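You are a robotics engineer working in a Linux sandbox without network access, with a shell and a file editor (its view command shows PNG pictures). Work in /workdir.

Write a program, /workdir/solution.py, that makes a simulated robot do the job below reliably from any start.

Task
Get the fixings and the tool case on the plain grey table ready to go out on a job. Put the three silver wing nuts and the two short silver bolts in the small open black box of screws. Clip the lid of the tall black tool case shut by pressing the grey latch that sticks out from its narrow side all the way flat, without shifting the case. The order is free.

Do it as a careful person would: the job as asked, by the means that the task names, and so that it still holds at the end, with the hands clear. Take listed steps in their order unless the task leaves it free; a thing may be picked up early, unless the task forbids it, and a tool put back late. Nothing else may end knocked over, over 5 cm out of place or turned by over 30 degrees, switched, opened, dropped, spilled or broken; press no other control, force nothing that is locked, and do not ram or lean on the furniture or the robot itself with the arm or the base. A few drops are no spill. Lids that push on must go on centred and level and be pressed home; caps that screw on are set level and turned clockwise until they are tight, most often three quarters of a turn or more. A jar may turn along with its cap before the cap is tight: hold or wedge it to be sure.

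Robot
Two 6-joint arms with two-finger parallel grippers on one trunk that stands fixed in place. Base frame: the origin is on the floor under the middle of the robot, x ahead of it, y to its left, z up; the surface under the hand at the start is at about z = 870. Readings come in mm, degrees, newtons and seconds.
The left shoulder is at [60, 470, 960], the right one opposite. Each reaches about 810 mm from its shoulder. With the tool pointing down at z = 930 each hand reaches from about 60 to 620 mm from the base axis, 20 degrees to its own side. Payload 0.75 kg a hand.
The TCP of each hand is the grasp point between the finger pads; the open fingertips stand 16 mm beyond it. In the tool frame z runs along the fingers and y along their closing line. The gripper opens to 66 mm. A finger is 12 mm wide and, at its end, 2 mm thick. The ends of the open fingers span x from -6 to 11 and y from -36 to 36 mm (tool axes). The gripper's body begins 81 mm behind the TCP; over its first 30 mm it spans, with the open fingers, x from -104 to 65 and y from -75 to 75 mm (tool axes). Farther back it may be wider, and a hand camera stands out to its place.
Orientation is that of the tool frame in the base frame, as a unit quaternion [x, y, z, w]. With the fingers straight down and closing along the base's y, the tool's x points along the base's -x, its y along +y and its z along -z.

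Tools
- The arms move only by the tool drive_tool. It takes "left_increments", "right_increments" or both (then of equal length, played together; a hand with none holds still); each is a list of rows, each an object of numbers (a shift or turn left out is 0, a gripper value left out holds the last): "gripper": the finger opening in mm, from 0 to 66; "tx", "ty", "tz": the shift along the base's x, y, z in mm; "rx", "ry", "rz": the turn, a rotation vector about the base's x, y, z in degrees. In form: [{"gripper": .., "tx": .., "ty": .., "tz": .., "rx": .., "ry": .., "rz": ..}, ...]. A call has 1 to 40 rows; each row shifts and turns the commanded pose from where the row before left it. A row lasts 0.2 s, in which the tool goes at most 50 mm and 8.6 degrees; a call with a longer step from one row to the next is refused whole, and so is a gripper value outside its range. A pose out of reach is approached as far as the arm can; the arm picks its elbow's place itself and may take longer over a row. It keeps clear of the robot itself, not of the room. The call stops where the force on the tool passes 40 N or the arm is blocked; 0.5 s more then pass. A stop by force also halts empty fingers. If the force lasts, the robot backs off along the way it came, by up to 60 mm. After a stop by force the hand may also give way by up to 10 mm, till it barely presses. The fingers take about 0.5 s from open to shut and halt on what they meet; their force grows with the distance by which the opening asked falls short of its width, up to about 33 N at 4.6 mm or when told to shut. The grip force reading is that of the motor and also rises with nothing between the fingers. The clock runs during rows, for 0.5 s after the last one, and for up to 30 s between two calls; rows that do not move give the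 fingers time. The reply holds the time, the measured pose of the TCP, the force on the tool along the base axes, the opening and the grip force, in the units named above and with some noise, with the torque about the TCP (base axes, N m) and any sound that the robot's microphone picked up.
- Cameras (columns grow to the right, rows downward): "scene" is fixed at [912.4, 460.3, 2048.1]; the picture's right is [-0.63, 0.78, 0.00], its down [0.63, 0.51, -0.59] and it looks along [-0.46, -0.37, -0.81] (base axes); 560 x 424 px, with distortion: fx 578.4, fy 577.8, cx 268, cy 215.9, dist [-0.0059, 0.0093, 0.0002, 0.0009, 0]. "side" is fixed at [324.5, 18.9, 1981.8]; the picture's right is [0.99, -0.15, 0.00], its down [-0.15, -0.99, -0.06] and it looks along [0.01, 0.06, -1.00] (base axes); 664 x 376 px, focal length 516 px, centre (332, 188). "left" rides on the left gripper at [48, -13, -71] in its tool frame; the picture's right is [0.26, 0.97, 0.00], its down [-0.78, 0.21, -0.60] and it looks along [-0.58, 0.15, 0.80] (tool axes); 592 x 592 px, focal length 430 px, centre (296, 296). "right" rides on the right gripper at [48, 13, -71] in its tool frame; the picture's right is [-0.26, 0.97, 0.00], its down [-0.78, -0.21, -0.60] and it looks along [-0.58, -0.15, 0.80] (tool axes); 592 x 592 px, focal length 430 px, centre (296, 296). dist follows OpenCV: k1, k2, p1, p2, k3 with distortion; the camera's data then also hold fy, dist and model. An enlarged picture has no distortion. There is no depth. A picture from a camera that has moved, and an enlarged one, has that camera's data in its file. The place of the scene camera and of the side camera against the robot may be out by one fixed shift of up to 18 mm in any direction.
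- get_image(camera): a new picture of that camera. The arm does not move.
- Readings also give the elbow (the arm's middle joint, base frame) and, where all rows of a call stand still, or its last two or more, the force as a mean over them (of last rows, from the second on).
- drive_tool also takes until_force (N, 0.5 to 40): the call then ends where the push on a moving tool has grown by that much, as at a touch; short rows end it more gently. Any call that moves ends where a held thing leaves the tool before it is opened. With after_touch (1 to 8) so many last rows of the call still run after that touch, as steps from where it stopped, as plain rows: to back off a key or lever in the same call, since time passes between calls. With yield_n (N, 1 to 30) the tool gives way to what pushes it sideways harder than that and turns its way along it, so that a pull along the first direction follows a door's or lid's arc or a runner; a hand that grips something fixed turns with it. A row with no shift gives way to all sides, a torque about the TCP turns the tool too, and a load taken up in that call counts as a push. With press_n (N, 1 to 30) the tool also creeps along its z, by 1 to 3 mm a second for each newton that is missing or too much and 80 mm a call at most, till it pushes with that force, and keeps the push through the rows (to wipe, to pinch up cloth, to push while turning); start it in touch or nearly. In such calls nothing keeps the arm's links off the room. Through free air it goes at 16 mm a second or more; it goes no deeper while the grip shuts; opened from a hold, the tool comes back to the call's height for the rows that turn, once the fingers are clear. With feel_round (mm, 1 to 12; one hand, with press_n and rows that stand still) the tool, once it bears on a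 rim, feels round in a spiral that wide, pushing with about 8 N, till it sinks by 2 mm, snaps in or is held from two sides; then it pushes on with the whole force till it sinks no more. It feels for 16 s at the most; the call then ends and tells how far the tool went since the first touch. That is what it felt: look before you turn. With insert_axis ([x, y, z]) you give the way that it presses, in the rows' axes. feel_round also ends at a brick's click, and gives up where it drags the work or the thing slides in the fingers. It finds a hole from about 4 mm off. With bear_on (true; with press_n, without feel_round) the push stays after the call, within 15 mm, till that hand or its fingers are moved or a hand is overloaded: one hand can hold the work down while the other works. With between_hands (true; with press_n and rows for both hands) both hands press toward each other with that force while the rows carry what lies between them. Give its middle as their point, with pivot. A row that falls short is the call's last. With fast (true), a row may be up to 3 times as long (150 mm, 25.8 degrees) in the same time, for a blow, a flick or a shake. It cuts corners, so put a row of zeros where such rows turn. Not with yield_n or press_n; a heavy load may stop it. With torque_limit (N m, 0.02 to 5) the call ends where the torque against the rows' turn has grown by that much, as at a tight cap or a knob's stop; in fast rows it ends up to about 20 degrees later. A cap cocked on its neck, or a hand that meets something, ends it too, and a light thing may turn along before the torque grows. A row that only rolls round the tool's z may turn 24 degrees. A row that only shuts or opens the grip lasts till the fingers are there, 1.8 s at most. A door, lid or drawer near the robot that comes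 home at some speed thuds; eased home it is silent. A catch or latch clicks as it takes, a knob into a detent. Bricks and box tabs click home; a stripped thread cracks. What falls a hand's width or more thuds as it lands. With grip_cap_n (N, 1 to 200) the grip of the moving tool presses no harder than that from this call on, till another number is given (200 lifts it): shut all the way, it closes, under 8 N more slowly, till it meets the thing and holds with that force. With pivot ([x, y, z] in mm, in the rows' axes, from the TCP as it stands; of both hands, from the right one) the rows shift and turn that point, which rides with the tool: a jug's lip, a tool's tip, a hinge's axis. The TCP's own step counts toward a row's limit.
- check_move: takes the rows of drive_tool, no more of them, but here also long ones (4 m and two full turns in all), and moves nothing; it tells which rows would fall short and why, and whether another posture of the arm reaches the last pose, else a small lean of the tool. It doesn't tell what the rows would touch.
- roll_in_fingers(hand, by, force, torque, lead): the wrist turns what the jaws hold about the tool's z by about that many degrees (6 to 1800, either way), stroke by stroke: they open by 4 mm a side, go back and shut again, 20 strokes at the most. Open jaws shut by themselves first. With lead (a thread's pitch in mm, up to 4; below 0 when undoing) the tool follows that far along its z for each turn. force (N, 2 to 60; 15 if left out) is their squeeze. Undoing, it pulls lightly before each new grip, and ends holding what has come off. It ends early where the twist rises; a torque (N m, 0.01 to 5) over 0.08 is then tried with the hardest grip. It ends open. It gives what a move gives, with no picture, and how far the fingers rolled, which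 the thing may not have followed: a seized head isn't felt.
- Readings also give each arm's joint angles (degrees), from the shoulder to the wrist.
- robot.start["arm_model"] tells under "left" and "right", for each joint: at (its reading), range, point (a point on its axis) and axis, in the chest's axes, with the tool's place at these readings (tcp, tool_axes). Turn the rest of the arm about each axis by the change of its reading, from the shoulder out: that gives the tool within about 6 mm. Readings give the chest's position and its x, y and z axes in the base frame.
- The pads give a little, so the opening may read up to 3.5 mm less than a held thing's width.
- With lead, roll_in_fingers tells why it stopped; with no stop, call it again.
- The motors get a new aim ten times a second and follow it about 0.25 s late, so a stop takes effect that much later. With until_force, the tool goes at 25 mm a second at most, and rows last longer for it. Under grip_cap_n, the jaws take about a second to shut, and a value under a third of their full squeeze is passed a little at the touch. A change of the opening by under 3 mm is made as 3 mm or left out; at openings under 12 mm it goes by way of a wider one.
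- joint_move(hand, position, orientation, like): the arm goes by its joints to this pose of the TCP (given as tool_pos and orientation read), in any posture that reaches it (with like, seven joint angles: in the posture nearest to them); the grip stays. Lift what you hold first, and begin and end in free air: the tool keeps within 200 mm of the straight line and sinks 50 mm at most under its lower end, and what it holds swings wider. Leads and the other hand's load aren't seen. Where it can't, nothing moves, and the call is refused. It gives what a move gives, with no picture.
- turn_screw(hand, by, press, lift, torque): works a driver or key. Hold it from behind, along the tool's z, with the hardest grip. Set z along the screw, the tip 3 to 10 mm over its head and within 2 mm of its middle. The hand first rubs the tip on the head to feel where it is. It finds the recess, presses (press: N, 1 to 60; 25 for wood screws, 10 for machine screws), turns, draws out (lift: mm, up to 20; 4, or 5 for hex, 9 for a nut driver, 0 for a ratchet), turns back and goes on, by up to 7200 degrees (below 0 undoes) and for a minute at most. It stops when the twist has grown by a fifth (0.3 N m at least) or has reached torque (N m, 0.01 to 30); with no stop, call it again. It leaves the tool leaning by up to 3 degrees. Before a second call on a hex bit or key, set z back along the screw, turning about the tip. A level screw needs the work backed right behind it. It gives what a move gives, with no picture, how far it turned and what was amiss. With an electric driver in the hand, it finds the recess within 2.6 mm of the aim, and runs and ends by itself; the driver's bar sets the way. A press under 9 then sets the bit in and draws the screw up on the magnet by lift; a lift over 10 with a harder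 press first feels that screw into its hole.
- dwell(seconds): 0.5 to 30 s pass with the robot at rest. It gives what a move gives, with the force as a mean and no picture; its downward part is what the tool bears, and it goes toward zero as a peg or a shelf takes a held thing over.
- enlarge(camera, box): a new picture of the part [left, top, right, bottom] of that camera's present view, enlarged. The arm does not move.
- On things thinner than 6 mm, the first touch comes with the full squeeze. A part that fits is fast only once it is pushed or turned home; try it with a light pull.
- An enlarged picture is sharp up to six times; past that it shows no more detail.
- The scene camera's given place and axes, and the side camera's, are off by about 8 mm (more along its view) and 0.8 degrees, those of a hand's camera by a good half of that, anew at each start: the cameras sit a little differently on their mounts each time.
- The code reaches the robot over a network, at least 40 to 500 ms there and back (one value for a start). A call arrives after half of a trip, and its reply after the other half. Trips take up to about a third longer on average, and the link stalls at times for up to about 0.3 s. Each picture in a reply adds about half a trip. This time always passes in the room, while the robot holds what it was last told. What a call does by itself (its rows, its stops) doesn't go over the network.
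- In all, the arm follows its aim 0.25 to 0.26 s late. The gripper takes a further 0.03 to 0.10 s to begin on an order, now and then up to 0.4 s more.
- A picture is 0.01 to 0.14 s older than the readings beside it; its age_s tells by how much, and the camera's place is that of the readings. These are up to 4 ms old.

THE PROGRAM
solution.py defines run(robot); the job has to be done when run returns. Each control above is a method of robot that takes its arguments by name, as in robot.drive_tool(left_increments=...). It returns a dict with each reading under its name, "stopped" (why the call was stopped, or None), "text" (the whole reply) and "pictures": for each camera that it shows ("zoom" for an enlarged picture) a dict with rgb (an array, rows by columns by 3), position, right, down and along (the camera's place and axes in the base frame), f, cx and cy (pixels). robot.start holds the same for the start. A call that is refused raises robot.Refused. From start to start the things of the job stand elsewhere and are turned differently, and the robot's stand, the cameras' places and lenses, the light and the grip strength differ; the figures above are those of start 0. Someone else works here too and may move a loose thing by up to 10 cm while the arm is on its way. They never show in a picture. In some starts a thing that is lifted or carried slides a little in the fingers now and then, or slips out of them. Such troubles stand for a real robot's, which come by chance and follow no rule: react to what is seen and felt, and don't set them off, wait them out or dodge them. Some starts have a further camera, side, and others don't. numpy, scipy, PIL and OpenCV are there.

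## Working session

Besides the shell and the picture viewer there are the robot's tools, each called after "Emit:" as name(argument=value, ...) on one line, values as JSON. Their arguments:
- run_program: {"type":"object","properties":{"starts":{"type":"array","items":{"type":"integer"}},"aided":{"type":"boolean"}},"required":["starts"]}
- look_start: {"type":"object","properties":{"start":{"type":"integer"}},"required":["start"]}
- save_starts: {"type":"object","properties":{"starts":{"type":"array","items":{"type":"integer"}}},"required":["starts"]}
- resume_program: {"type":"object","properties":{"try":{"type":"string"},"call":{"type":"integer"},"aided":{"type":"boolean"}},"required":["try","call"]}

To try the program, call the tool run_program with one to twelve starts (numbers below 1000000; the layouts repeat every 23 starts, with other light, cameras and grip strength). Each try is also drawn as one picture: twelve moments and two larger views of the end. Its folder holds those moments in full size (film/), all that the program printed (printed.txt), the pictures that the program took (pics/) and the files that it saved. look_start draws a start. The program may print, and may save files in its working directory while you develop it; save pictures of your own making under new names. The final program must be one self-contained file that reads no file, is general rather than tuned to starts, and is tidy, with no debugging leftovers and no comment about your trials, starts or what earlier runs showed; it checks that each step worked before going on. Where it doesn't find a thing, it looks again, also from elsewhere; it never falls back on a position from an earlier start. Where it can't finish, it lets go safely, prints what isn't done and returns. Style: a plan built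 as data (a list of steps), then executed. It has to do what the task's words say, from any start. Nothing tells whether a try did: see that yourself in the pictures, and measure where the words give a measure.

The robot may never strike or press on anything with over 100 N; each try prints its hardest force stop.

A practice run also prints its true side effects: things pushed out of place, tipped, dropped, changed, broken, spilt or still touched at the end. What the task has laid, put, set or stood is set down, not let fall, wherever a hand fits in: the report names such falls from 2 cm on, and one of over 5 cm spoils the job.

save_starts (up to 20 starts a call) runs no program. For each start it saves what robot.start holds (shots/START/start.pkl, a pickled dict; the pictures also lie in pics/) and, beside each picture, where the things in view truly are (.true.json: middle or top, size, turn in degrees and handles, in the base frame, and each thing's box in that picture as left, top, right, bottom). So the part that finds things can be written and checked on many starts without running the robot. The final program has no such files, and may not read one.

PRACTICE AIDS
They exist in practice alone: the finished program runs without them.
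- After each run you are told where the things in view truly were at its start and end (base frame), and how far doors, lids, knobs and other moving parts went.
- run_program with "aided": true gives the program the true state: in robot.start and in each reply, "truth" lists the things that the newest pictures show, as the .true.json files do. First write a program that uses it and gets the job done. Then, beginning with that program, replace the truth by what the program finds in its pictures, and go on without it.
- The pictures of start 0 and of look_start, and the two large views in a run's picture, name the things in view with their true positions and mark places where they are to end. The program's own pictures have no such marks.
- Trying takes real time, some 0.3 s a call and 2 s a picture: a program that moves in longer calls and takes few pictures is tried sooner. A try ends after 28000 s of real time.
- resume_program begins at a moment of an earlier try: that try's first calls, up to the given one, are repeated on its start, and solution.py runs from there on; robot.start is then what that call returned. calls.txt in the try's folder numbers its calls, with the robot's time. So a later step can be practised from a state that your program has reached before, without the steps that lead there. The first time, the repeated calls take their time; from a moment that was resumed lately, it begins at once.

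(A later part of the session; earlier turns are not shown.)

```bash
cd /workdir; ls dev dev/src runs; wc -l dev/src/*.py; cat dev/src/10_head.py dev/src/20_view.py
```

```text
dev:
build.py
calib0.py
calib1.py
calib2.py
common.py
dead.py
dead2.py
dead3.py
dead4.py
devtail.py
draw.py
exp_latch.py
exp_survey.py
fake.py
fric.py
fric2.py
lib0.py
logs.py
meas.py
opt_looks.py
sol.py
src
t_cal.py
t_case.py
t_latch.py
t_parts.py
t_plan.py
t_views.py
tips.py

dev/src:
10_head.py
20_view.py
30_hand.py
40_calib.py
50_case.py
60_things.py
70_plan.py
80_job.py

runs:
003_start0
004_start0
004_start1
004_start8
005_start0
006_start0
007_start11
007_start4
008_start10
008_start13
008_start21
008_start3
008_start4
008_start7
009_start0
009_start12
009_start4
  158 dev/src/10_head.py
   66 dev/src/20_view.py
  220 dev/src/30_hand.py
   86 dev/src/40_calib.py
   93 dev/src/50_case.py
  187 dev/src/60_things.py
  134 dev/src/70_plan.py
  266 dev/src/80_job.py
 1210 total
"""Clip the tool case shut and put the wing nuts and the bolts in the box of screws.

Lengths are in mm and angles in radians, in the robot's base frame.  The working hand
first calibrates its own camera and joints from a round of pictures; every later place
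is measured with that camera just before it is needed.
"""
import itertools
from dataclasses import dataclass

import cv2
import numpy as np
from scipy import ndimage, optimize
from scipy.spatial.distance import cdist
from scipy.spatial.transform import Rotation

DEBUG = False
DEG = np.pi / 180
UP = np.array([0.0, 0.0, 1.0])
NOTHING = np.empty((0, 3))

# The things of the job.
TABLE_HEIGHT = 870.0
PART_COUNT = 5
PART_SIZE = np.array([40.0, 14.0, 19.0])
NUT_HOLE, NUT_HUB, NUT_HUB_HEIGHT = 3.2, 6.0, 8.0
NUT_WING, NUT_WING_HEIGHT = 17.0, 16.5
BOLT_LENGTH, BOLT_HEIGHT = 34.0, 3.0
BOX_FOOT = np.array([110.0, 70.0])
BOX_RIM = np.array([96.0, 57.0])
BOX_HEIGHT, BOX_FLOOR = 52.0, 4.0
CASE_SIZE = np.array([320.0, 180.0, 400.0])
CASE_HANDLE = (np.array([0.0, 20.0, 420.0]), np.array([150.0, 30.0, 44.0]))
LATCH_PIVOT = np.array([166.0, -62.0, 200.0])
LATCH_PLATE = (np.array([31.5, 6.0]), np.array([71.0, 4.0, 80.0]))
LATCH_WIDEST = 80 * DEG

# The robot.
FINGERTIP = np.array([3.0, 0.0, 16.0])
FINGERTIP_CORNER = 9.0
WIDE_OPEN = 66.0
JOINT_BAND = np.array([0.15, 1.0, 0.4, 0.22, 0.26, 0.15]) * DEG
SHOULDER_SAG = 0.0027 * DEG
JOINT_DOUBT = np.array([0.1, 0.7, 1.0, 1.5, 2.0, 3.0]) * DEG
MOUNT_DOUBT = np.array([0.4 * DEG] * 3 + [3.0] * 3)
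LONGEST_REACH = 586.0

# How the job is done.
LATCH_PRESS_RADIUS, LATCH_TOUCH, LATCH_FLAT = 60.0, 10.0, 2 * DEG
GRASP_OPENING, GRASP_HEIGHT, CARRY_HEIGHT, RELEASE_GAP = 34.0, 4.5, 85.0, 4.0


class Trouble(Exception):
    """A step did not work."""


# ---------------------------------------------------------------- geometry

def turn(axis, angle):
    """Rotation matrices about the x (0), y (1) or z (2) axis."""
    angle = np.asarray(angle, float)
    i, j = (axis + 1) % 3, (axis + 2) % 3
    matrix = np.zeros(angle.shape + (3, 3))
    matrix[..., axis, axis] = 1
    matrix[..., i, i] = matrix[..., j, j] = np.cos(angle)
    matrix[..., j, i] = np.sin(angle)
    matrix[..., i, j] = -np.sin(angle)
    return matrix


def attitude(heading, tilt, lean=0.0):
    """Tool axes with the fingers tilted from straight down toward a heading, and leant aside."""
    return turn(2, heading) @ turn(1, np.pi - np.asarray(tilt)) @ turn(0, lean)


def level(angle):
    """The level unit vector at this angle from the x axis."""
    return turn(2, angle)[..., 0]


def bearing(vector):
    return np.arctan2(vector[..., 1], vector[..., 0])


def wrap(angle, period=2 * np.pi):
    return (angle + period / 2) % period - period / 2


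def length(vector):
    return np.linalg.norm(vector, axis=-1)


def grid(*axes):
    """Every combination of the given values, one combination a row."""
    return np.stack(np.meshgrid(*axes, indexing="ij"), -1).reshape(-1, len(axes)).astype(float)


@dataclass
class Block:
    """An upright cuboid."""
    centre: np.ndarray
    size: np.ndarray
    yaw: float = 0.0

    def distance(self, points):
        excess = np.abs((points - self.centre) @ turn(2, self.yaw)) - np.asarray(self.size) / 2
        return length(np.maximum(excess, 0)) + np.minimum(excess.max(-1), 0)

    def sides(self, spacing):
        """Points that tile the four upright faces, and each tile's outward area."""
        points, areas = [], []
        for axis, sign in itertools.product((0, 1), (-1, 1)):
            counts = np.ceil(np.asarray(self.size) / spacing).astype(int)
            counts[axis] = 1
            tiles = grid(*[(np.arange(n) + 0.5) / n - 0.5 for n in counts])
            tiles[:, axis] = sign / 2
            area = np.zeros_like(tiles)
            area[:, axis] = sign * np.prod(self.size) / self.size[axis] / len(tiles)
            points.append(tiles * self.size)
            areas.append(area)
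        axes = turn(2, self.yaw)
        return self.centre + np.vstack(points) @ axes.T, np.vstack(areas) @ axes.T


@dataclass
class Thing:
    """Something that stands on the table: the middle of its foot and its turn."""
    foot: np.ndarray
    yaw: float

    def at(self, offset):
        return self.foot + np.asarray(offset, float) @ turn(2, self.yaw).T

    def block(self, size):
        return Block(self.at([0, 0, size[2] / 2]), np.asarray(size, float), self.yaw)


@dataclass
class Part(Thing):
    """A wing nut or a bolt, with its long way along its yaw."""
    score: float = 0.0
    upright_nut: bool = False


@dataclass
class Case(Thing):
    """The tool case.  Its yaw points out of the narrow side that bears the latch."""
    opening: float = LATCH_WIDEST

    def on_latch(self, opening, along, outward):
        """A point in the frame of the latch, when that stands open by this angle."""
        way = self.yaw + np.pi / 2 - opening
        return self.at(LATCH_PIVOT) + along * level(way) + outward * level(way - np.pi / 2)

    def plate(self):
        return Block(self.on_latch(self.opening, *LATCH_PLATE[0]), LATCH_PLATE[1], self.yaw + np.pi / 2 - self.opening)

    def blocks(self):
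        return [self.block(CASE_SIZE), Block(self.at(CASE_HANDLE[0]), CASE_HANDLE[1], self.yaw), self.plate()]


# ---------------------------------------------------------------- pictures

class View:
    """A picture and the place of its camera."""

    def __init__(self, picture):
        self.rgb = picture["rgb"]
        self.grey = cv2.cvtColor(self.rgb, cv2.COLOR_RGB2GRAY).astype(np.float32)
        self.position = np.array(picture["position"], float)
        self.axes = np.array([picture["right"], picture["down"], picture["along"]], float)
        self.focal = np.array([picture["f"], picture.get("fy", picture["f"])])
        self.centre = np.array([picture["cx"], picture["cy"]])
        self.free = np.ones(self.grey.shape, np.float32)

    def project(self, points):
        seen = (points - self.position) @ self.axes.T
        pixels = seen[..., :2] / np.maximum(seen[..., 2:], 1e-3) * self.focal + self.centre
        return np.clip(pixels, -1e4, 1e4)

    def sample(self, image, points):
        """The image's values where these points show; 0 outside the picture."""
        pixels = self.project(points).astype(np.float32)
        rows = pixels if pixels.ndim == 3 else pixels.reshape(1, -1, 2)
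        values = cv2.remap(image, rows, None, cv2.INTER_LINEAR, borderValue=0)
        return values.reshape(pixels.shape[:-1] + image.shape[2:])

    def rays(self, points):
        """The rays to these points, in the camera's axes, at a depth of 1."""
        return np.c_[(self.project(points) - self.centre) / self.focal, np.ones(len(points))]


class Chart:
    """A level square, on which pictures are laid out as if seen from straight above."""

    def __init__(self, centre, half, pitch):
        self.pitch, self.size = pitch, 2 * int(half / pitch) + 1
        self.corner = centre - np.array([1, 1, 0]) * (self.size // 2) * pitch

    def at(self, pixels):
        pixels = np.asarray(pixels, float)
        return self.corner + np.concatenate([pixels * self.pitch, np.zeros_like(pixels[..., :1])], -1)

    def pixels(self, points):
        return (points - self.corner)[..., :2] / self.pitch

    def draw(self, view, image, rise=0.0):
        """The view's image on the chart, when that is raised by so much."""
        to_camera = view.axes @ np.column_stack([[self.pitch, 0, 0], [0, self.pitch, 0],
                                                 self.corner + rise * UP - view.position])
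        lens = np.array([[view.focal[0], 0, view.centre[0]], [0, view.focal[1], view.centre[1]], [0, 0, 1]])
        drawn = cv2.warpPerspective(image, lens @ to_camera, (self.size, self.size),
                                    flags=cv2.INTER_LINEAR | cv2.WARP_INVERSE_MAP)
        steps = np.arange(self.size)
        drawn[steps * to_camera[2, 0] + steps[:, None] * to_camera[2, 1] + to_camera[2, 2] < 10] = 0
        return drawn


class HandView(View):
    """A hand camera's picture, with what is needed to correct the camera's place."""

    def __init__(self, picture, joints, opening):
        super().__init__(picture)
        self.joints, self.opening = joints, opening
        self.given = self.position, self.axes
```

```bash
cd /workdir; cat dev/src/30_hand.py dev/src/40_calib.py
```

```text
# ---------------------------------------------------------------- the arms

def outline(xs, ys, zs, spacing=14.0):
    """Points on the surface of a cuboid."""
    points = grid(*[np.linspace(a, b, int(np.ceil((b - a) / spacing)) + 1) for a, b in (xs, ys, zs)])
    return points[((points == points.min(0)) | (points == points.max(0))).any(1)]


GRIPPER_BODY = np.vstack([
    outline((-22, 22), (-75, 75), (-95, -72), 20),
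    outline((-62, 22), (-30, 30), (-135, -100), 25),
    outline((-108, -62), (-24, 24), (-135, -91), 24),
    outline((42, 66), (-24, 24), (-92, -68), 16),
])
FINGER_PROFILE = [(16, -3, 9, 2), (3, -8, 13, 7), (-10, -13, 17, 12), (-20, -17, 20, 15),
                  (-32, -21, 24, 17), (-50, -28, 29, 20), (-68, -20, 20, 20)]


def finger_points(opening):
    """Points on both fingers, in tool axes; the profile's rows hold z, both x limits and the thickness."""
    one = np.vstack([grid(np.linspace(low, high, 3), [opening / 2, opening / 2 + thick], [z])
                     for z, low, high, thick in FINGER_PROFILE])
    return np.vstack([one, one * [1, -1, 1]])


class Hand:
    """One arm.  Its joints are heading, shoulder, elbow, forearm roll, wrist bend and spin."""

    def __init__(self, robot, side):
        self.robot, self.side = robot, side
        model = robot.start["arm_model"][side]
        points = np.array(model["point"] + [model["tcp"]])
        self.shoulder = points[1] + robot.start["chest position"]
        self.links = length(points[[3, 5, 7]] - points[[1, 3, 5]])
        self.offsets = np.zeros(6)
        self.mount_error = np.zeros(6)
        self.lag = np.zeros(6)
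        self.take(robot.start)
        position, axes = self.forward(self.read_joints)
        camera = View(robot.start["pictures"][side])
        self.camera = View(robot.start["pictures"][side])
        self.mount = (camera.position - position) @ axes, camera.axes @ axes

    # Kinematics

    def skeleton(self, joints):
        """Elbow, wrist and the tool's axes."""
        heading, shoulder, elbow, roll, bend, spin = np.moveaxis(joints, -1, 0)
        upper = turn(2, heading) @ turn(1, shoulder)
        fore = upper @ turn(1, elbow)
        at_elbow = self.shoulder + self.links[0] * upper[..., 2]
        at_wrist = at_elbow + self.links[1] * fore[..., 2]
        return at_elbow, at_wrist, fore @ turn(2, roll) @ turn(1, bend) @ turn(2, spin)

    def forward(self, joints):
        _, wrist, axes = self.skeleton(joints)
        return wrist + self.links[2] * axes[..., 2], axes

    def inverse(self, position, axes):
        """The joints for a tool pose, with the elbow up; stretched where it is out of reach."""
        upper, fore, hand = self.links
        wrist = position - hand * axes[..., 2] - self.shoulder
        elbow = np.arccos(np.clip((length(wrist) ** 2 - upper ** 2 - fore ** 2) / (2 * upper * fore), -1, 1))
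        shoulder = (np.arctan2(length(wrist[..., :2]), wrist[..., 2])
                    - np.arctan2(fore * np.sin(elbow), upper + fore * np.cos(elbow)))
        rest = np.swapaxes(turn(2, bearing(wrist)) @ turn(1, shoulder + elbow), -1, -2) @ axes
        return np.stack([bearing(wrist), shoulder, elbow, np.arctan2(rest[..., 1, 2], rest[..., 0, 2]),
                         np.arccos(np.clip(rest[..., 2, 2], -1, 1)),
                         np.arctan2(rest[..., 2, 1], -rest[..., 2, 0])], -1)

    def reach(self, joints):
        return length(self.skeleton(joints)[1] - self.shoulder)

    def comfortable(self, joints):
        """Whether the joints keep away from their limits and from singular postures."""
        low = np.array([-120, -50, 0, -125, 18, -165]) * DEG
        high = np.array([120, 78, 145, 125, 121, 165]) * DEG
        return ((joints > low) & (joints < high)).all(-1) & (self.reach(joints) < LONGEST_REACH)

    def clearance(self, joints, blocks, opening, extra=NOTHING):
        """The least distance from the arm, and further points in tool axes, to the blocks."""
        elbow, wrist, axes = self.skeleton(joints)
        position = wrist + self.links[2] * axes[..., 2]
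        hull = np.vstack([GRIPPER_BODY, finger_points(opening), extra])
        steps = np.linspace(0, 1, 9)[:, None]
        points = np.concatenate([
            position[..., None, :] + hull @ np.swapaxes(axes, -1, -2),
            wrist[..., None, :] + steps * (elbow - wrist)[..., None, :],
            wrist[..., None, :] + steps[1:4] * (position - wrist)[..., None, :]], -2)
        radii = np.r_[np.zeros(len(hull)), np.full(12, 36.0)]
        return np.min([(block.distance(points) - radii).min(-1) for block in blocks], 0)

    # Readings

    def take(self, reply):
        self.reply = reply
        axes = Rotation.from_quat(reply[self.side + "_orientation"]).as_matrix()
        self.read_joints = self.inverse(np.array(reply[self.side + "_tool_pos"]), axes)
        self.opening = reply[self.side + "_gripper_width"]

    @property
    def joints(self):
        return self.read_joints + self.offsets

    @property
    def pose(self):
        return self.forward(self.joints)

    @property
    def tip(self):
        position, axes = self.pose
        return position + axes @ FINGERTIP

    def tip_joints(self, tip, axes):
        """The joints that bring the fingertips to this point."""
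        return self.inverse(tip - axes @ FINGERTIP, axes)

    # Camera

    def camera_in_tool(self, error):
        """The camera's place and axes in the tool's frame."""
        return self.mount[0] + error[3:], self.mount[1] @ Rotation.from_rotvec(error[:3]).as_matrix().T

    def camera_pose(self, view, offsets, error):
        """Where the camera truly stood, given the joints' offsets and the mount's error."""
        (read, true), (read_axes, true_axes) = self.forward(view.joints + np.array([np.zeros(6), offsets]))
        place = (view.given[0] - read) @ read_axes + error[3:]
        axes = view.given[1] @ read_axes @ Rotation.from_rotvec(error[:3]).as_matrix().T
        return true + true_axes @ place, axes @ true_axes.T

    def in_picture(self, points, error):
        """The pixels of points given in the tool's frame."""
        self.camera.position, self.camera.axes = self.camera_in_tool(error)
        return self.camera.project(points)

    def correct(self, view):
        """Give the view its calibrated place, and mask the fingers in it."""
        view.position, view.axes = self.camera_pose(view, self.offsets, self.mount_error)
        view.free = np.ones(view.grey.shape, np.float32)
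        points = finger_points(view.opening)
        for finger in np.split(points[points[:, 2] > -60], 2):
            pixels = self.in_picture(finger, self.mount_error)
            cv2.fillConvexPoly(view.free, cv2.convexHull(np.round(pixels).astype(np.int32)), 0.0)
        view.free = cv2.erode(view.free, np.ones((9, 9), np.uint8))
        return view

    def look(self):
        picture = self.robot.get_image(camera=self.side)["pictures"][self.side]
        return self.correct(HandView(picture, self.read_joints, self.opening))

    # Motion

    def drive(self, rows, **options):
        """Play rows; returns why they were stopped, or None."""
        for first in range(0, len(rows), 40):
            self.take(self.robot.drive_tool(**{self.side + "_increments": rows[first:first + 40]}, **options))
            if self.reply["stopped"]:
                break
        return self.reply["stopped"]

    def grip(self, opening):
        self.drive([{"gripper": float(opening)}, {}])

    def rows_between(self, start, goal, step):
        """Rows that take the commanded joints from start to goal."""
        ends, ends_axes = self.forward(np.array([start, goal]))
        count = max(length(ends[1] - ends[0]) / step, np.abs(goal - start).max() / (8 * DEG), 1)
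        for count in itertools.count(int(np.ceil(count))):
            places, axes = self.forward(np.linspace(start, goal, count + 1))
            turns = Rotation.from_matrix(axes[1:] @ np.swapaxes(axes[:-1], -1, -2)).as_rotvec(degrees=True)
            shifts = np.diff(places, axis=0)
            if length(shifts).max() < 45 and length(turns).max() < 8.3:
                return [dict(zip(("tx", "ty", "tz", "rx", "ry", "rz"), row))
                        for row in np.hstack([shifts, turns]).tolist()]

    def aim(self, joints, lag):
        """The joints to command so that the arm comes to rest at the given ones."""
        aim = joints - self.offsets + lag
        aim[1] -= SHOULDER_SAG * length((self.skeleton(joints)[1] - self.shoulder)[:2])
        return aim

    def follow(self, path, step=32.0, opening=None, **options):
        """Go through a list of joint vectors, leading each joint by its friction band."""
        expected, lag, rows = self.joints, self.lag, []
        for goal in path:
            moves = np.abs(goal - expected) > 0.05 * DEG
            new_lag = np.where(moves, np.sign(goal - expected) * JOINT_BAND, lag)
            goal = np.where(moves, goal, expected)
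            rows += self.rows_between(self.aim(expected, lag), self.aim(goal, new_lag), step)
            expected, lag = goal, new_lag
        if opening is not None:
            rows[0]["gripper"] = float(opening)
        stopped = self.drive(rows, **options)
        self.lag = lag if stopped else np.clip(lag + expected - self.joints, -JOINT_BAND, JOINT_BAND)
        return stopped

    def line(self, tip, axes=None, spacing=12.0):
        """Joint vectors that take the fingertips straight to a point, the tool turning to the axes."""
        start, start_axes = self.tip, self.pose[1]
        swing = Rotation.from_matrix((start_axes if axes is None else axes) @ start_axes.T).as_rotvec()
        shares = np.linspace(0, 1, int(length(tip - start) / spacing) + 2)[1:, None]
        return self.tip_joints(start + shares * (tip - start),
                               Rotation.from_rotvec(shares * swing).as_matrix() @ start_axes)

    def go(self, tip, axes, step=14.0):
        """Take the fingertips straight to a point in free air."""
        if self.follow(self.line(tip, axes), step):
            raise Trouble("the hand met something on its way")

    def ease(self, tip, axes):
        """Take the fingertips slowly to a point, or to a touch; returns how far they stayed short."""
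        way = (tip - self.tip) / length(tip - self.tip)
        for _ in range(4):
            before = self.tip
            self.follow(self.line(tip, axes), step=3.5, until_force=8.0)
            if (tip - self.tip) @ way < 1.2 or (self.tip - before) @ way < 1.0:
                break
        return (tip - self.tip) @ way


# ---------------------------------------------------------------- calibration

def features(view, chart):
    """Features of the view on the chart: their places there, their rays and their descriptions."""
    free = cv2.erode(chart.draw(view, view.free), np.ones((15, 15), np.uint8)) > 0.99
    light = np.log(chart.draw(view, cv2.GaussianBlur(view.grey, (0, 0), 0.6)) + 20)
    detail = light - cv2.GaussianBlur(light, (0, 0), 8)
    image = np.uint8(128 + 127 * detail / np.sqrt(detail ** 2 + 0.1))
    sift = cv2.SIFT_create(contrastThreshold=0.015)
    points = {point.pt: point for point in sift.detect(image, free.astype(np.uint8))}.values()
    points = sorted(points, key=lambda point: -point.response)[:1500]
    for point in points:
        point.angle = 0
    points, looks = sift.compute(image, points)
    places = chart.at(np.reshape([point.pt for point in points], (-1, 2)) - 0.25)
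    return places, view.rays(places), looks


def matched_rays(views, chart):
    """Features that pairs of views share: the views' numbers, and the rays in their cameras' axes."""
    found, matches = [features(view, chart) for view in views], []
    for i, j in itertools.combinations(range(len(views)), 2):
        (places, rays, looks), (other_places, other_rays, other_looks) = found[i], found[j]
        if min(len(places), len(other_places)) > 2:
            unlike = cdist(looks, other_looks) + 1e3 * (cdist(places, other_places) > 110)
            best, second = np.partition(unlike, 1)[:, :2].T
            partner = unlike.argmin(1)
            good = (best < 0.75 * np.minimum(second, 400)) & (unlike.argmin(0)[partner] == np.arange(len(best)))
            matches += [np.r_[i, j, a, b] for a, b in zip(rays[good], other_rays[partner[good]])]
    matches = np.reshape(matches, (-1, 8))
    return matches[:, 0].astype(int), matches[:, 1].astype(int), matches[:, 2:5], matches[:, 5:]


def fingertip_corners(opening):
    return np.array([[FINGERTIP_CORNER, sign * opening / 2, FINGERTIP[2]] for sign in (-1, 1)])


def fingertip_pixels(hand, views):
    """Where the fingertips' near corners show.  The fingers are what stays dark in every view."""
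    lightest = cv2.GaussianBlur(np.sort([view.grey for view in views], 0)[-2], (0, 0), 0.7)
    corners, zoom, half, pixels = fingertip_corners(views[0].opening), 4, 50, []
    for corner in corners:
        guess = hand.in_picture(corner, np.zeros(6))
        behind = hand.in_picture(corner + [[2, 4 * np.sign(corner[1]), -12], [-10, 0, 0]], np.zeros(6)) - guess
        outward = -(behind / length(behind)[:, None]).sum(0)
        left, top = np.round(guess).astype(int) - half
        patch = cv2.resize(lightest[top:top + 2 * half, left:left + 2 * half], None, fx=zoom, fy=zoom)
        dark = patch < (np.percentile(patch, 2) + np.percentile(patch, 75)) / 2
        labels, _ = ndimage.label(dark)
        rows, columns = np.nonzero(labels == 1 + np.argmax(np.bincount(labels[dark])[1:]))
        farthest = np.argmax(columns * outward[0] + rows * outward[1])
        pixels.append((np.array([columns[farthest], rows[farthest]]) + 0.5) / zoom - 0.5 + [left, top])
    return np.array(pixels)


def calibrate(hand, views, chart):
    """Fit the joints' offsets and the camera's mount so that matched rays meet and the fingertips fit."""
    first, second, first_rays, second_rays = matched_rays(views, chart)
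    corners, corner_pixels = fingertip_corners(views[0].opening), fingertip_pixels(hand, views)
    doubt = np.r_[JOINT_DOUBT, MOUNT_DOUBT]

    def misses(values):
        offsets, error = np.split(values * doubt, 2)
        places, axes = map(np.array, zip(*[hand.camera_pose(view, offsets, error) for view in views]))
        a, b = np.einsum("ni,nij->nj", first_rays, axes[first]), np.einsum("ni,nij->nj", second_rays, axes[second])
        base = places[second] - places[first]
        lines = np.c_[np.einsum("nij,nj->ni", axes[second, :2], np.cross(base, a)),
                      np.einsum("nij,nj->ni", axes[first, :2], np.cross(base, b))]
        rays = views[0].focal[0] * (np.cross(base, a) * b).sum(1) / (length(lines) + 1e-9)
        return np.r_[rays, (hand.in_picture(corners, error) - corner_pixels).ravel(), values]

    values, count = np.zeros(12), len(first)
    for spread in np.geomspace(12, 0.6, 16):
        now = misses(values)
        slopes = np.array([(misses(values + 1e-3 * unit) - now) / 1e-3 for unit in np.eye(12)]).T
        weights = np.r_[0.7 / (1 + (now[:count] / spread) ** 2) / max(spread, 1), np.full(4, 1.5), np.ones(12)]
        values = values - np.linalg.lstsq(slopes * weights[:, None], now * weights, rcond=None)[0]
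    now = np.abs(misses(values))
    if DEBUG: print(count, (now[:count] < 1).sum(), np.median(now[:count][now[:count]<2]).round(2), now[count:count+4], np.bincount(np.r_[first[now[:count]<1], second[now[:count]<1]]), 'sd', np.sqrt(np.diag(np.linalg.inv((slopes * weights[:, None]).T @ (slopes * weights[:, None]))))*doubt/np.r_[[DEG]*9,1,1,1])
    if (now[:count] < 1).sum() < 60 or now[count:count + 4].max() > 4:
        raise Trouble("the hand camera could not be calibrated")
    hand.offsets, hand.mount_error = np.split(values * doubt, 2)
    for view in views:
        hand.correct(view)
```

```bash
cd /workdir; cat dev/src/50_case.py dev/src/60_things.py
```

```text
# ---------------------------------------------------------------- finding the case

def blackness(view, blur):
    """1 where the picture is as black as the case's sides, -1 where it is lighter, 0 on the fingers."""
    dark, light = np.percentile(view.grey[view.free > 0], [2, 85])
    margin = (dark + 0.2 * (light - dark) - cv2.GaussianBlur(view.grey, (0, 0), 0.8)) / (0.08 * (light - dark))
    return cv2.GaussianBlur(np.clip(margin, -1, 1).astype(np.float32) * view.free, (0, 0), blur)


def cover(view, image, points, areas):
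    """The sum of the image over the pixels that tiles facing the camera would cover."""
    sight = view.position - points
    facing = np.maximum((sight * areas).sum(-1), 0)
    depth = np.maximum(-sight @ view.axes[2], 20.0)
    return (view.sample(image, points) * facing * view.focal[0] ** 2 / depth ** 3).sum(-1)


def case_fit(case, views, images, spacing):
    """How black the pictures are where the case's sides would show, the grey latch left out."""
    body = case.block(CASE_SIZE)
    sides, (plate, areas) = body.sides(spacing), case.plate().sides(spacing / 2.5)
    outward, score = level(case.yaw), 0.0
    for view, image in zip(views, images):
        sight = plate - view.position
        onward = (CASE_SIZE[0] / 2 - (plate - case.foot) @ outward) / np.minimum(sight @ outward, -1.0)
        hides = np.clip(1 - body.distance(plate + onward[:, None] * sight) / 2, 0, 1)
        score += cover(view, image, *sides) - cover(view, image, plate, areas * hides[:, None])
    return score


def refine_case(case, views, stages=((6.0, 10.0, 12.0), (2.0, 5.0, 3.0))):
    """The best fit near this one, and its score.  A stage holds the blur, the tiles' size and the first step."""
    def moved(step):
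        yaw = case.yaw + step[2] / 150
        foot = case.at([LATCH_PIVOT[0] + step[0], step[1], 0]) - LATCH_PIVOT[0] * level(yaw)
        return Case(foot, yaw, np.clip(case.opening + step[3] / 50, -5 * DEG, LATCH_WIDEST))

    for blur, spacing, reach in stages:
        images = [blackness(view, blur) for view in views]
        case = max((Case(case.foot, case.yaw, angle) for angle in np.arange(2, 80, 12) * DEG),
                   key=lambda tried: case_fit(tried, views, images, spacing))
        best = optimize.minimize(lambda step: -case_fit(moved(step), views, images, spacing),
                                 np.zeros(4), method="Nelder-Mead",
                                 options=dict(initial_simplex=reach * np.eye(5, 4, -1), xatol=reach / 20, fatol=10))
        case = moved(best.x)
    return case, -best.fun


def spot_case(views, table):
    """Search the pictures for the case, anywhere within the arms' reach."""
    images = [blackness(view, 3.0) for view in views]
    feet = grid(np.arange(250, 800, 25), np.arange(-600, 601, 25), [table])
    seeds = []
    for yaw in np.arange(0, 180, 10) * DEG:
        points, areas = Case(np.zeros(3), yaw).block(CASE_SIZE).sides(35.0)
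        scores = sum(cover(view, image, feet[:, None] + points, areas) for view, image in zip(views, images))
        foot = feet[scores.argmax()]
        seeds.append((scores.max(), Case(foot, wrap(yaw + np.pi * (level(yaw) @ foot > 0)))))
    seeds = [max(seeds[first:first + 6], key=lambda seed: seed[0])[1] for first in (0, 6, 12)]
    case, score = max((refine_case(seed, views, [(3.0, 10.0, 12.0)]) for seed in seeds), key=lambda fit: fit[1])
    if score < 0.01 * images[0].size:
        raise Trouble("the tool case was not seen")
    return case


def measure_latch(case, views):
    """The case, shifted and with its latch turned so that the outline of the latch's face fits the pictures."""
    half = LATCH_PLATE[1] / 2
    along = np.linspace(-0.8, 0.8, 12)
    edge = np.vstack([grid(along, [1], [-1, 1]), grid([-1, 1], [1], along)]) * half * [1, -1, 1]
    outward = np.vstack([grid(0 * along, [0], [-1, 1]), grid([-1, 1], [0], 0 * along)])

    def moved(step):
        return Case(case.at(step[:3]), case.yaw, step[3] / 50)

    def misfit(step, images, gap):
        plate = moved(step).plate()
        points = plate.centre + np.array([edge - gap * outward, edge + gap * outward]) @ turn(2, plate.yaw).T
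        return sum(view.sample(image, points).mean(1) @ [1, -1] for view, image in zip(views, images))

    seeds = [np.array([0, 0, 0, 50 * angle]) for angle in np.arange(0, 80, 15) * DEG]
    for blur, gap in ((6.0, 4.0), (1.5, 1.0)):
        images = [blackness(view, blur) for view in views]
        fits = [optimize.minimize(misfit, seed, (images, gap), "Nelder-Mead",
                                  options=dict(initial_simplex=seed + gap * np.eye(5, 4, -1))) for seed in seeds]
        best = min(fits, key=lambda fit: fit.fun)
        seeds = [best.x]
    if DEBUG: print(best.x, best.fun)
    if best.fun > -0.6 * len(views) or length(best.x[:3]) > 25:
        raise Trouble("the latch was not seen where it should be")
    return moved(best.x * [1, 1, 0, 1])


# ---------------------------------------------------------------- finding the box and the parts

def soften(image, spread):
    return cv2.GaussianBlur(image.astype(np.float32), (0, 0), spread)


def narrow_light(image, chart):
    """What stands out light in spots and lines of a few millimetres' width."""
    width = 2 * int(3.5 / chart.pitch) + 1
    return cv2.morphologyEx(image, cv2.MORPH_TOPHAT, np.ones((width, width), np.uint8))


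def unhidden(view, blocks):
    """The view's free pixels, less those that show one of the blocks."""
    free = view.free.copy()
    for block in blocks:
        points = block.sides(25.0)[0]
        corners = block.centre + grid(*[[-0.5, 0.5]] * 3) * block.size @ turn(2, block.yaw).T
        points = np.vstack([points, corners])
        points = points[(points - view.position) @ view.axes[2] > 30]
        if len(points) > 2:
            cv2.fillConvexPoly(free, cv2.convexHull(np.round(view.project(points)).astype(np.int32)), 0.0)
    return free


def rim_points(box, spacing=4.0):
    """Points along the four sides of the box's rim, a side to a row."""
    along = np.linspace(-0.42, 0.42, int(BOX_RIM[0] / spacing))
    sides = [grid(along, [-0.5]), grid(along, [0.5]), grid([-0.5], along), grid([0.5], along)]
    return box.at(np.concatenate([np.array(sides) * BOX_RIM, np.full((4, len(along), 1), BOX_HEIGHT)], -1))


def rim_light(view, chart, spread):
    """How much each place at the rim's height looks like a thin, pale, yellowish line; and where it is seen."""
    rgb = chart.draw(view, view.rgb, BOX_HEIGHT).astype(np.float32)
    light = np.log(soften(1.5 * rgb[..., 1] - 0.5 * rgb[..., 2], 0.5).clip(0) + 15)
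    line = narrow_light(light, chart)
    seen = chart.draw(view, view.free, BOX_HEIGHT) > 0.99
    return soften(np.minimum(line, 0.5) * 2 * seen, spread / chart.pitch), soften(seen, spread / chart.pitch)


def find_box(views, chart):
    """The box, found by its pale rim, or None."""
    lights, seen = np.sum([rim_light(view, chart, 1.0) for view in views], 0)
    image = (lights / np.maximum(seen, 1.0) - 0.12 * np.minimum(seen, 1.0)).astype(np.float32)
    best = (-np.inf, None)
    for yaw in np.arange(0, 180, 3) * DEG:
        size = 2 * int(BOX_RIM[0] * 0.6 / chart.pitch) + 1
        sides = []
        for side in rim_points(Thing(np.zeros(3), yaw), 2.0):
            kernel = np.zeros((size, size), np.float32)
            columns, rows = np.round(side[:, :2] / chart.pitch + size // 2).astype(int).T
            np.add.at(kernel, (rows, columns), 1 / len(side))
            sides.append(cv2.filter2D(image, -1, kernel, borderType=cv2.BORDER_CONSTANT))
        scores = np.sort(sides, 0)[:3].mean(0)
        place = np.unravel_index(scores.argmax(), scores.shape)[::-1]
        best = max(best, (scores.max(), Thing(chart.at(place), yaw)), key=lambda entry: entry[0])
    score, box = best

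    def misfit(step):
        return -values_at(image, chart, rim_points(Thing(box.at([step[0], step[1], 0]), box.yaw + step[2] / 50))).mean()

    step = optimize.minimize(misfit, np.zeros(3), method="Nelder-Mead",
                             options=dict(initial_simplex=np.eye(4, 3, -1), xatol=0.1)).x
    if DEBUG: print('box score %.2f' % score, end=' ')
    return Thing(box.at([step[0], step[1], 0]), box.yaw + step[2] / 50) if score > 0.1 else None


def contrast(view, free, chart, rise):
    """How much lighter than its surroundings each place at this height is; and where it is seen."""
    grey = chart.draw(view, view.grey, rise)
    seen = cv2.erode(chart.draw(view, free, rise), np.ones((3, 3), np.uint8)) > 0.99
    if seen.any():
        grey[~seen] = np.median(grey[seen])
    ground = cv2.medianBlur(grey.astype(np.uint8), 2 * int(14 / chart.pitch) + 1).astype(np.float32)
    return np.log((grey + 15) / (ground + 15)) * seen, seen.astype(np.float32)


def table_rise(views, chart):
    """How far above the chart the views' patterns agree best: that is where the table's top lies."""
    patterns = []
    for view in views:
        light = np.log(view.grey + 15)
        detail = soften(light, 1.0) - soften(light, 4.0)
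        patterns.append(detail / np.sqrt(soften(detail ** 2, 6.0) + 1e-4) * view.free)

    def discord(rise):
        drawn = np.array([chart.draw(view, pattern, rise) for view, pattern in zip(views, patterns)])
        return (drawn ** 2).sum() - (drawn.sum(0) ** 2).sum()

    coarse = min(np.arange(-39.0, 40.0, 3.0), key=discord)
    return optimize.minimize_scalar(discord, bounds=(coarse - 3, coarse + 3), options=dict(xatol=0.2)).x


def values_at(image, chart, points):
    pixels = np.moveaxis(chart.pixels(points), -1, 0)[::-1]
    return ndimage.map_coordinates(image, pixels, order=1)


def peaks(scores, chart, least):
    """The scores that are the highest within a part's reach and pass the least, with their places."""
    rows, columns = np.nonzero((scores > least) & (scores == ndimage.maximum_filter(scores, int(24 / chart.pitch))))
    return list(zip(scores[rows, columns], chart.at(np.c_[columns, rows])))


def steepness(view, chart):
    sight = view.position - chart.at(grid(*[np.arange(chart.size)] * 2)[:, ::-1])
    return (sight[:, 2] / length(sight)).reshape(chart.size, chart.size).astype(np.float32)


def find_nuts(views, frees, chart):
    """Wing nuts that stand upright: a light ring round a dark hole, with a light wing to either side."""
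    steps = np.arange(-int(8.5 / chart.pitch), int(8.5 / chart.pitch) + 1) * chart.pitch
    radius = np.hypot(steps, steps[:, None])
    disc = np.float32(radius < 8.5)
    ring = soften(np.select([radius < NUT_HOLE, radius < NUT_HUB], [-1.0, 1.0], -0.2), 0.6 / chart.pitch)
    ring = (ring - ring[disc > 0].mean()) * disc
    ring /= np.linalg.norm(ring)
    glints, votes, weights = [], 0, 0
    for view, free in zip(views, frees):
        light, seen = contrast(view, free, chart, NUT_HUB_HEIGHT)
        light = soften(light, 0.5 / chart.pitch)
        spread = cv2.filter2D(light ** 2, -1, disc) - cv2.filter2D(light, -1, disc) ** 2 / disc.sum()
        weight = cv2.erode(seen, np.uint8(radius < NUT_HUB)) * steepness(view, chart) ** 4
        votes += weight * cv2.filter2D(light, -1, ring) / np.sqrt(spread + 0.06 ** 2 * disc.sum())
        weights += weight
        glints.append(soften(narrow_light(light, chart), 0.8 / chart.pitch))
    nuts, yaws = [], np.arange(0, 360, 2) * DEG
    for score, foot in peaks(votes / np.maximum(weights, 0.15), chart, 0.42):
        tips, shine = foot + NUT_WING * level(yaws) + NUT_WING_HEIGHT * UP, 0
        for view, glint in zip(views, glints):
            above = view.position[2] - foot[2]
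            drawn = view.position + (tips - view.position) * (above - NUT_HUB_HEIGHT) / (above - NUT_WING_HEIGHT)
            on_ring = length((drawn - foot)[:, :2]) < NUT_HUB + 2
            shine += np.where(on_ring, 0.08, np.minimum(values_at(glint, chart, drawn), 0.3))
        shine = np.sqrt(shine + 0.02).reshape(2, -1).sum(0)
        nuts.append(Part(foot, yaws[ndimage.gaussian_filter1d(shine, 2, mode="wrap").argmax()], score, True))
    return nuts


def find_bars(views, frees, chart):
    """Bolts, and nuts that lie on their side: short streaks of light and shade on plain ground."""
    layers, glints = [], []
    for view, free in zip(views, frees):
        light, seen = contrast(view, free, chart, BOLT_HEIGHT)
        light, unseen = soften(light, 0.4 / chart.pitch), (seen < 1) | (steepness(view, chart) < 0.3)
        layers.append(np.ma.array(soften(np.minimum(np.abs(light), 0.2) / 0.2, 1.3 / chart.pitch), mask=unseen))
        glints.append(np.ma.array(np.clip(light - 0.06, 0, 0.2) / 0.2, mask=unseen))
    fused, glint = np.ma.median(np.ma.stack(layers), 0), np.ma.stack(glints).mean(0).filled(0)
    busy, beside = fused.filled(0), fused.filled(0.3)
    beyond = ndimage.maximum_filter(fused.filled(0.5), int(7 / chart.pitch))
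    rows, columns = np.nonzero(busy > 0.25)
    places = chart.at(np.c_[columns, rows])
    probes = [(busy, grid(np.linspace(-12, 12, 5), [0], [0])), (beyond, grid([-27, 27], [0], [0])),
              (beside, grid([-12, 0, 12], [-13, 13], [0]))]
    scores, turns = np.zeros((2,) + busy.shape)
    for yaw in np.arange(0, 180, 6) * DEG:
        shaft, ends, sides = (values_at(image, chart, places + (offsets @ turn(2, yaw).T)[:, None])
                              for image, offsets in probes)
        score = (shaft.min(0) + shaft.mean(0)) / 2 - ends.mean(0) - sides.mean(0)
        better = score > scores[rows, columns]
        scores[rows[better], columns[better]], turns[rows[better], columns[better]] = score[better], yaw
    bars, spots = [], grid(np.arange(-22, 23), np.arange(-8, 9), [0]).reshape(45, 17, 3)
    for score, foot in peaks(scores, chart, 0.25):
        bar = Part(foot, values_at(turns, chart, foot[None])[0], score)
        for _ in range(3):
            weights = np.clip(values_at(busy, chart, bar.at(spots)) - 0.2, 1e-6, 0.15)
            middles, filled = weights @ spots[0, :, 1] / weights.sum(1), np.minimum(weights.sum(1), 0.6)
            slope, side = np.polyfit(spots[:, 0, 0], middles, 1, w=filled)
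            bar = Part(bar.at([filled @ spots[:, 0, 0] / filled.sum(), side, 0]), bar.yaw + slope, score)
        bar.score *= min(values_at(glint, chart, bar.at(spots[5:-5, 4:-4])).mean() / 0.08, 1)
        if bar.score > 0.25:
            bars.append(bar)
    return bars


def find_parts(views, chart, blocks):
    """The wing nuts and bolts that the views show on the chart, the surest first."""
    frees = [unhidden(view, blocks) for view in views]
    parts = []
    for found in (find_nuts(views, frees, chart), find_bars(views, frees, chart)):
        for part in sorted(found, key=lambda part: -part.score):
            if all(length(part.foot - other.foot) > (20 if other.upright_nut else 12) for other in parts):
                parts.append(part)
    return parts
```

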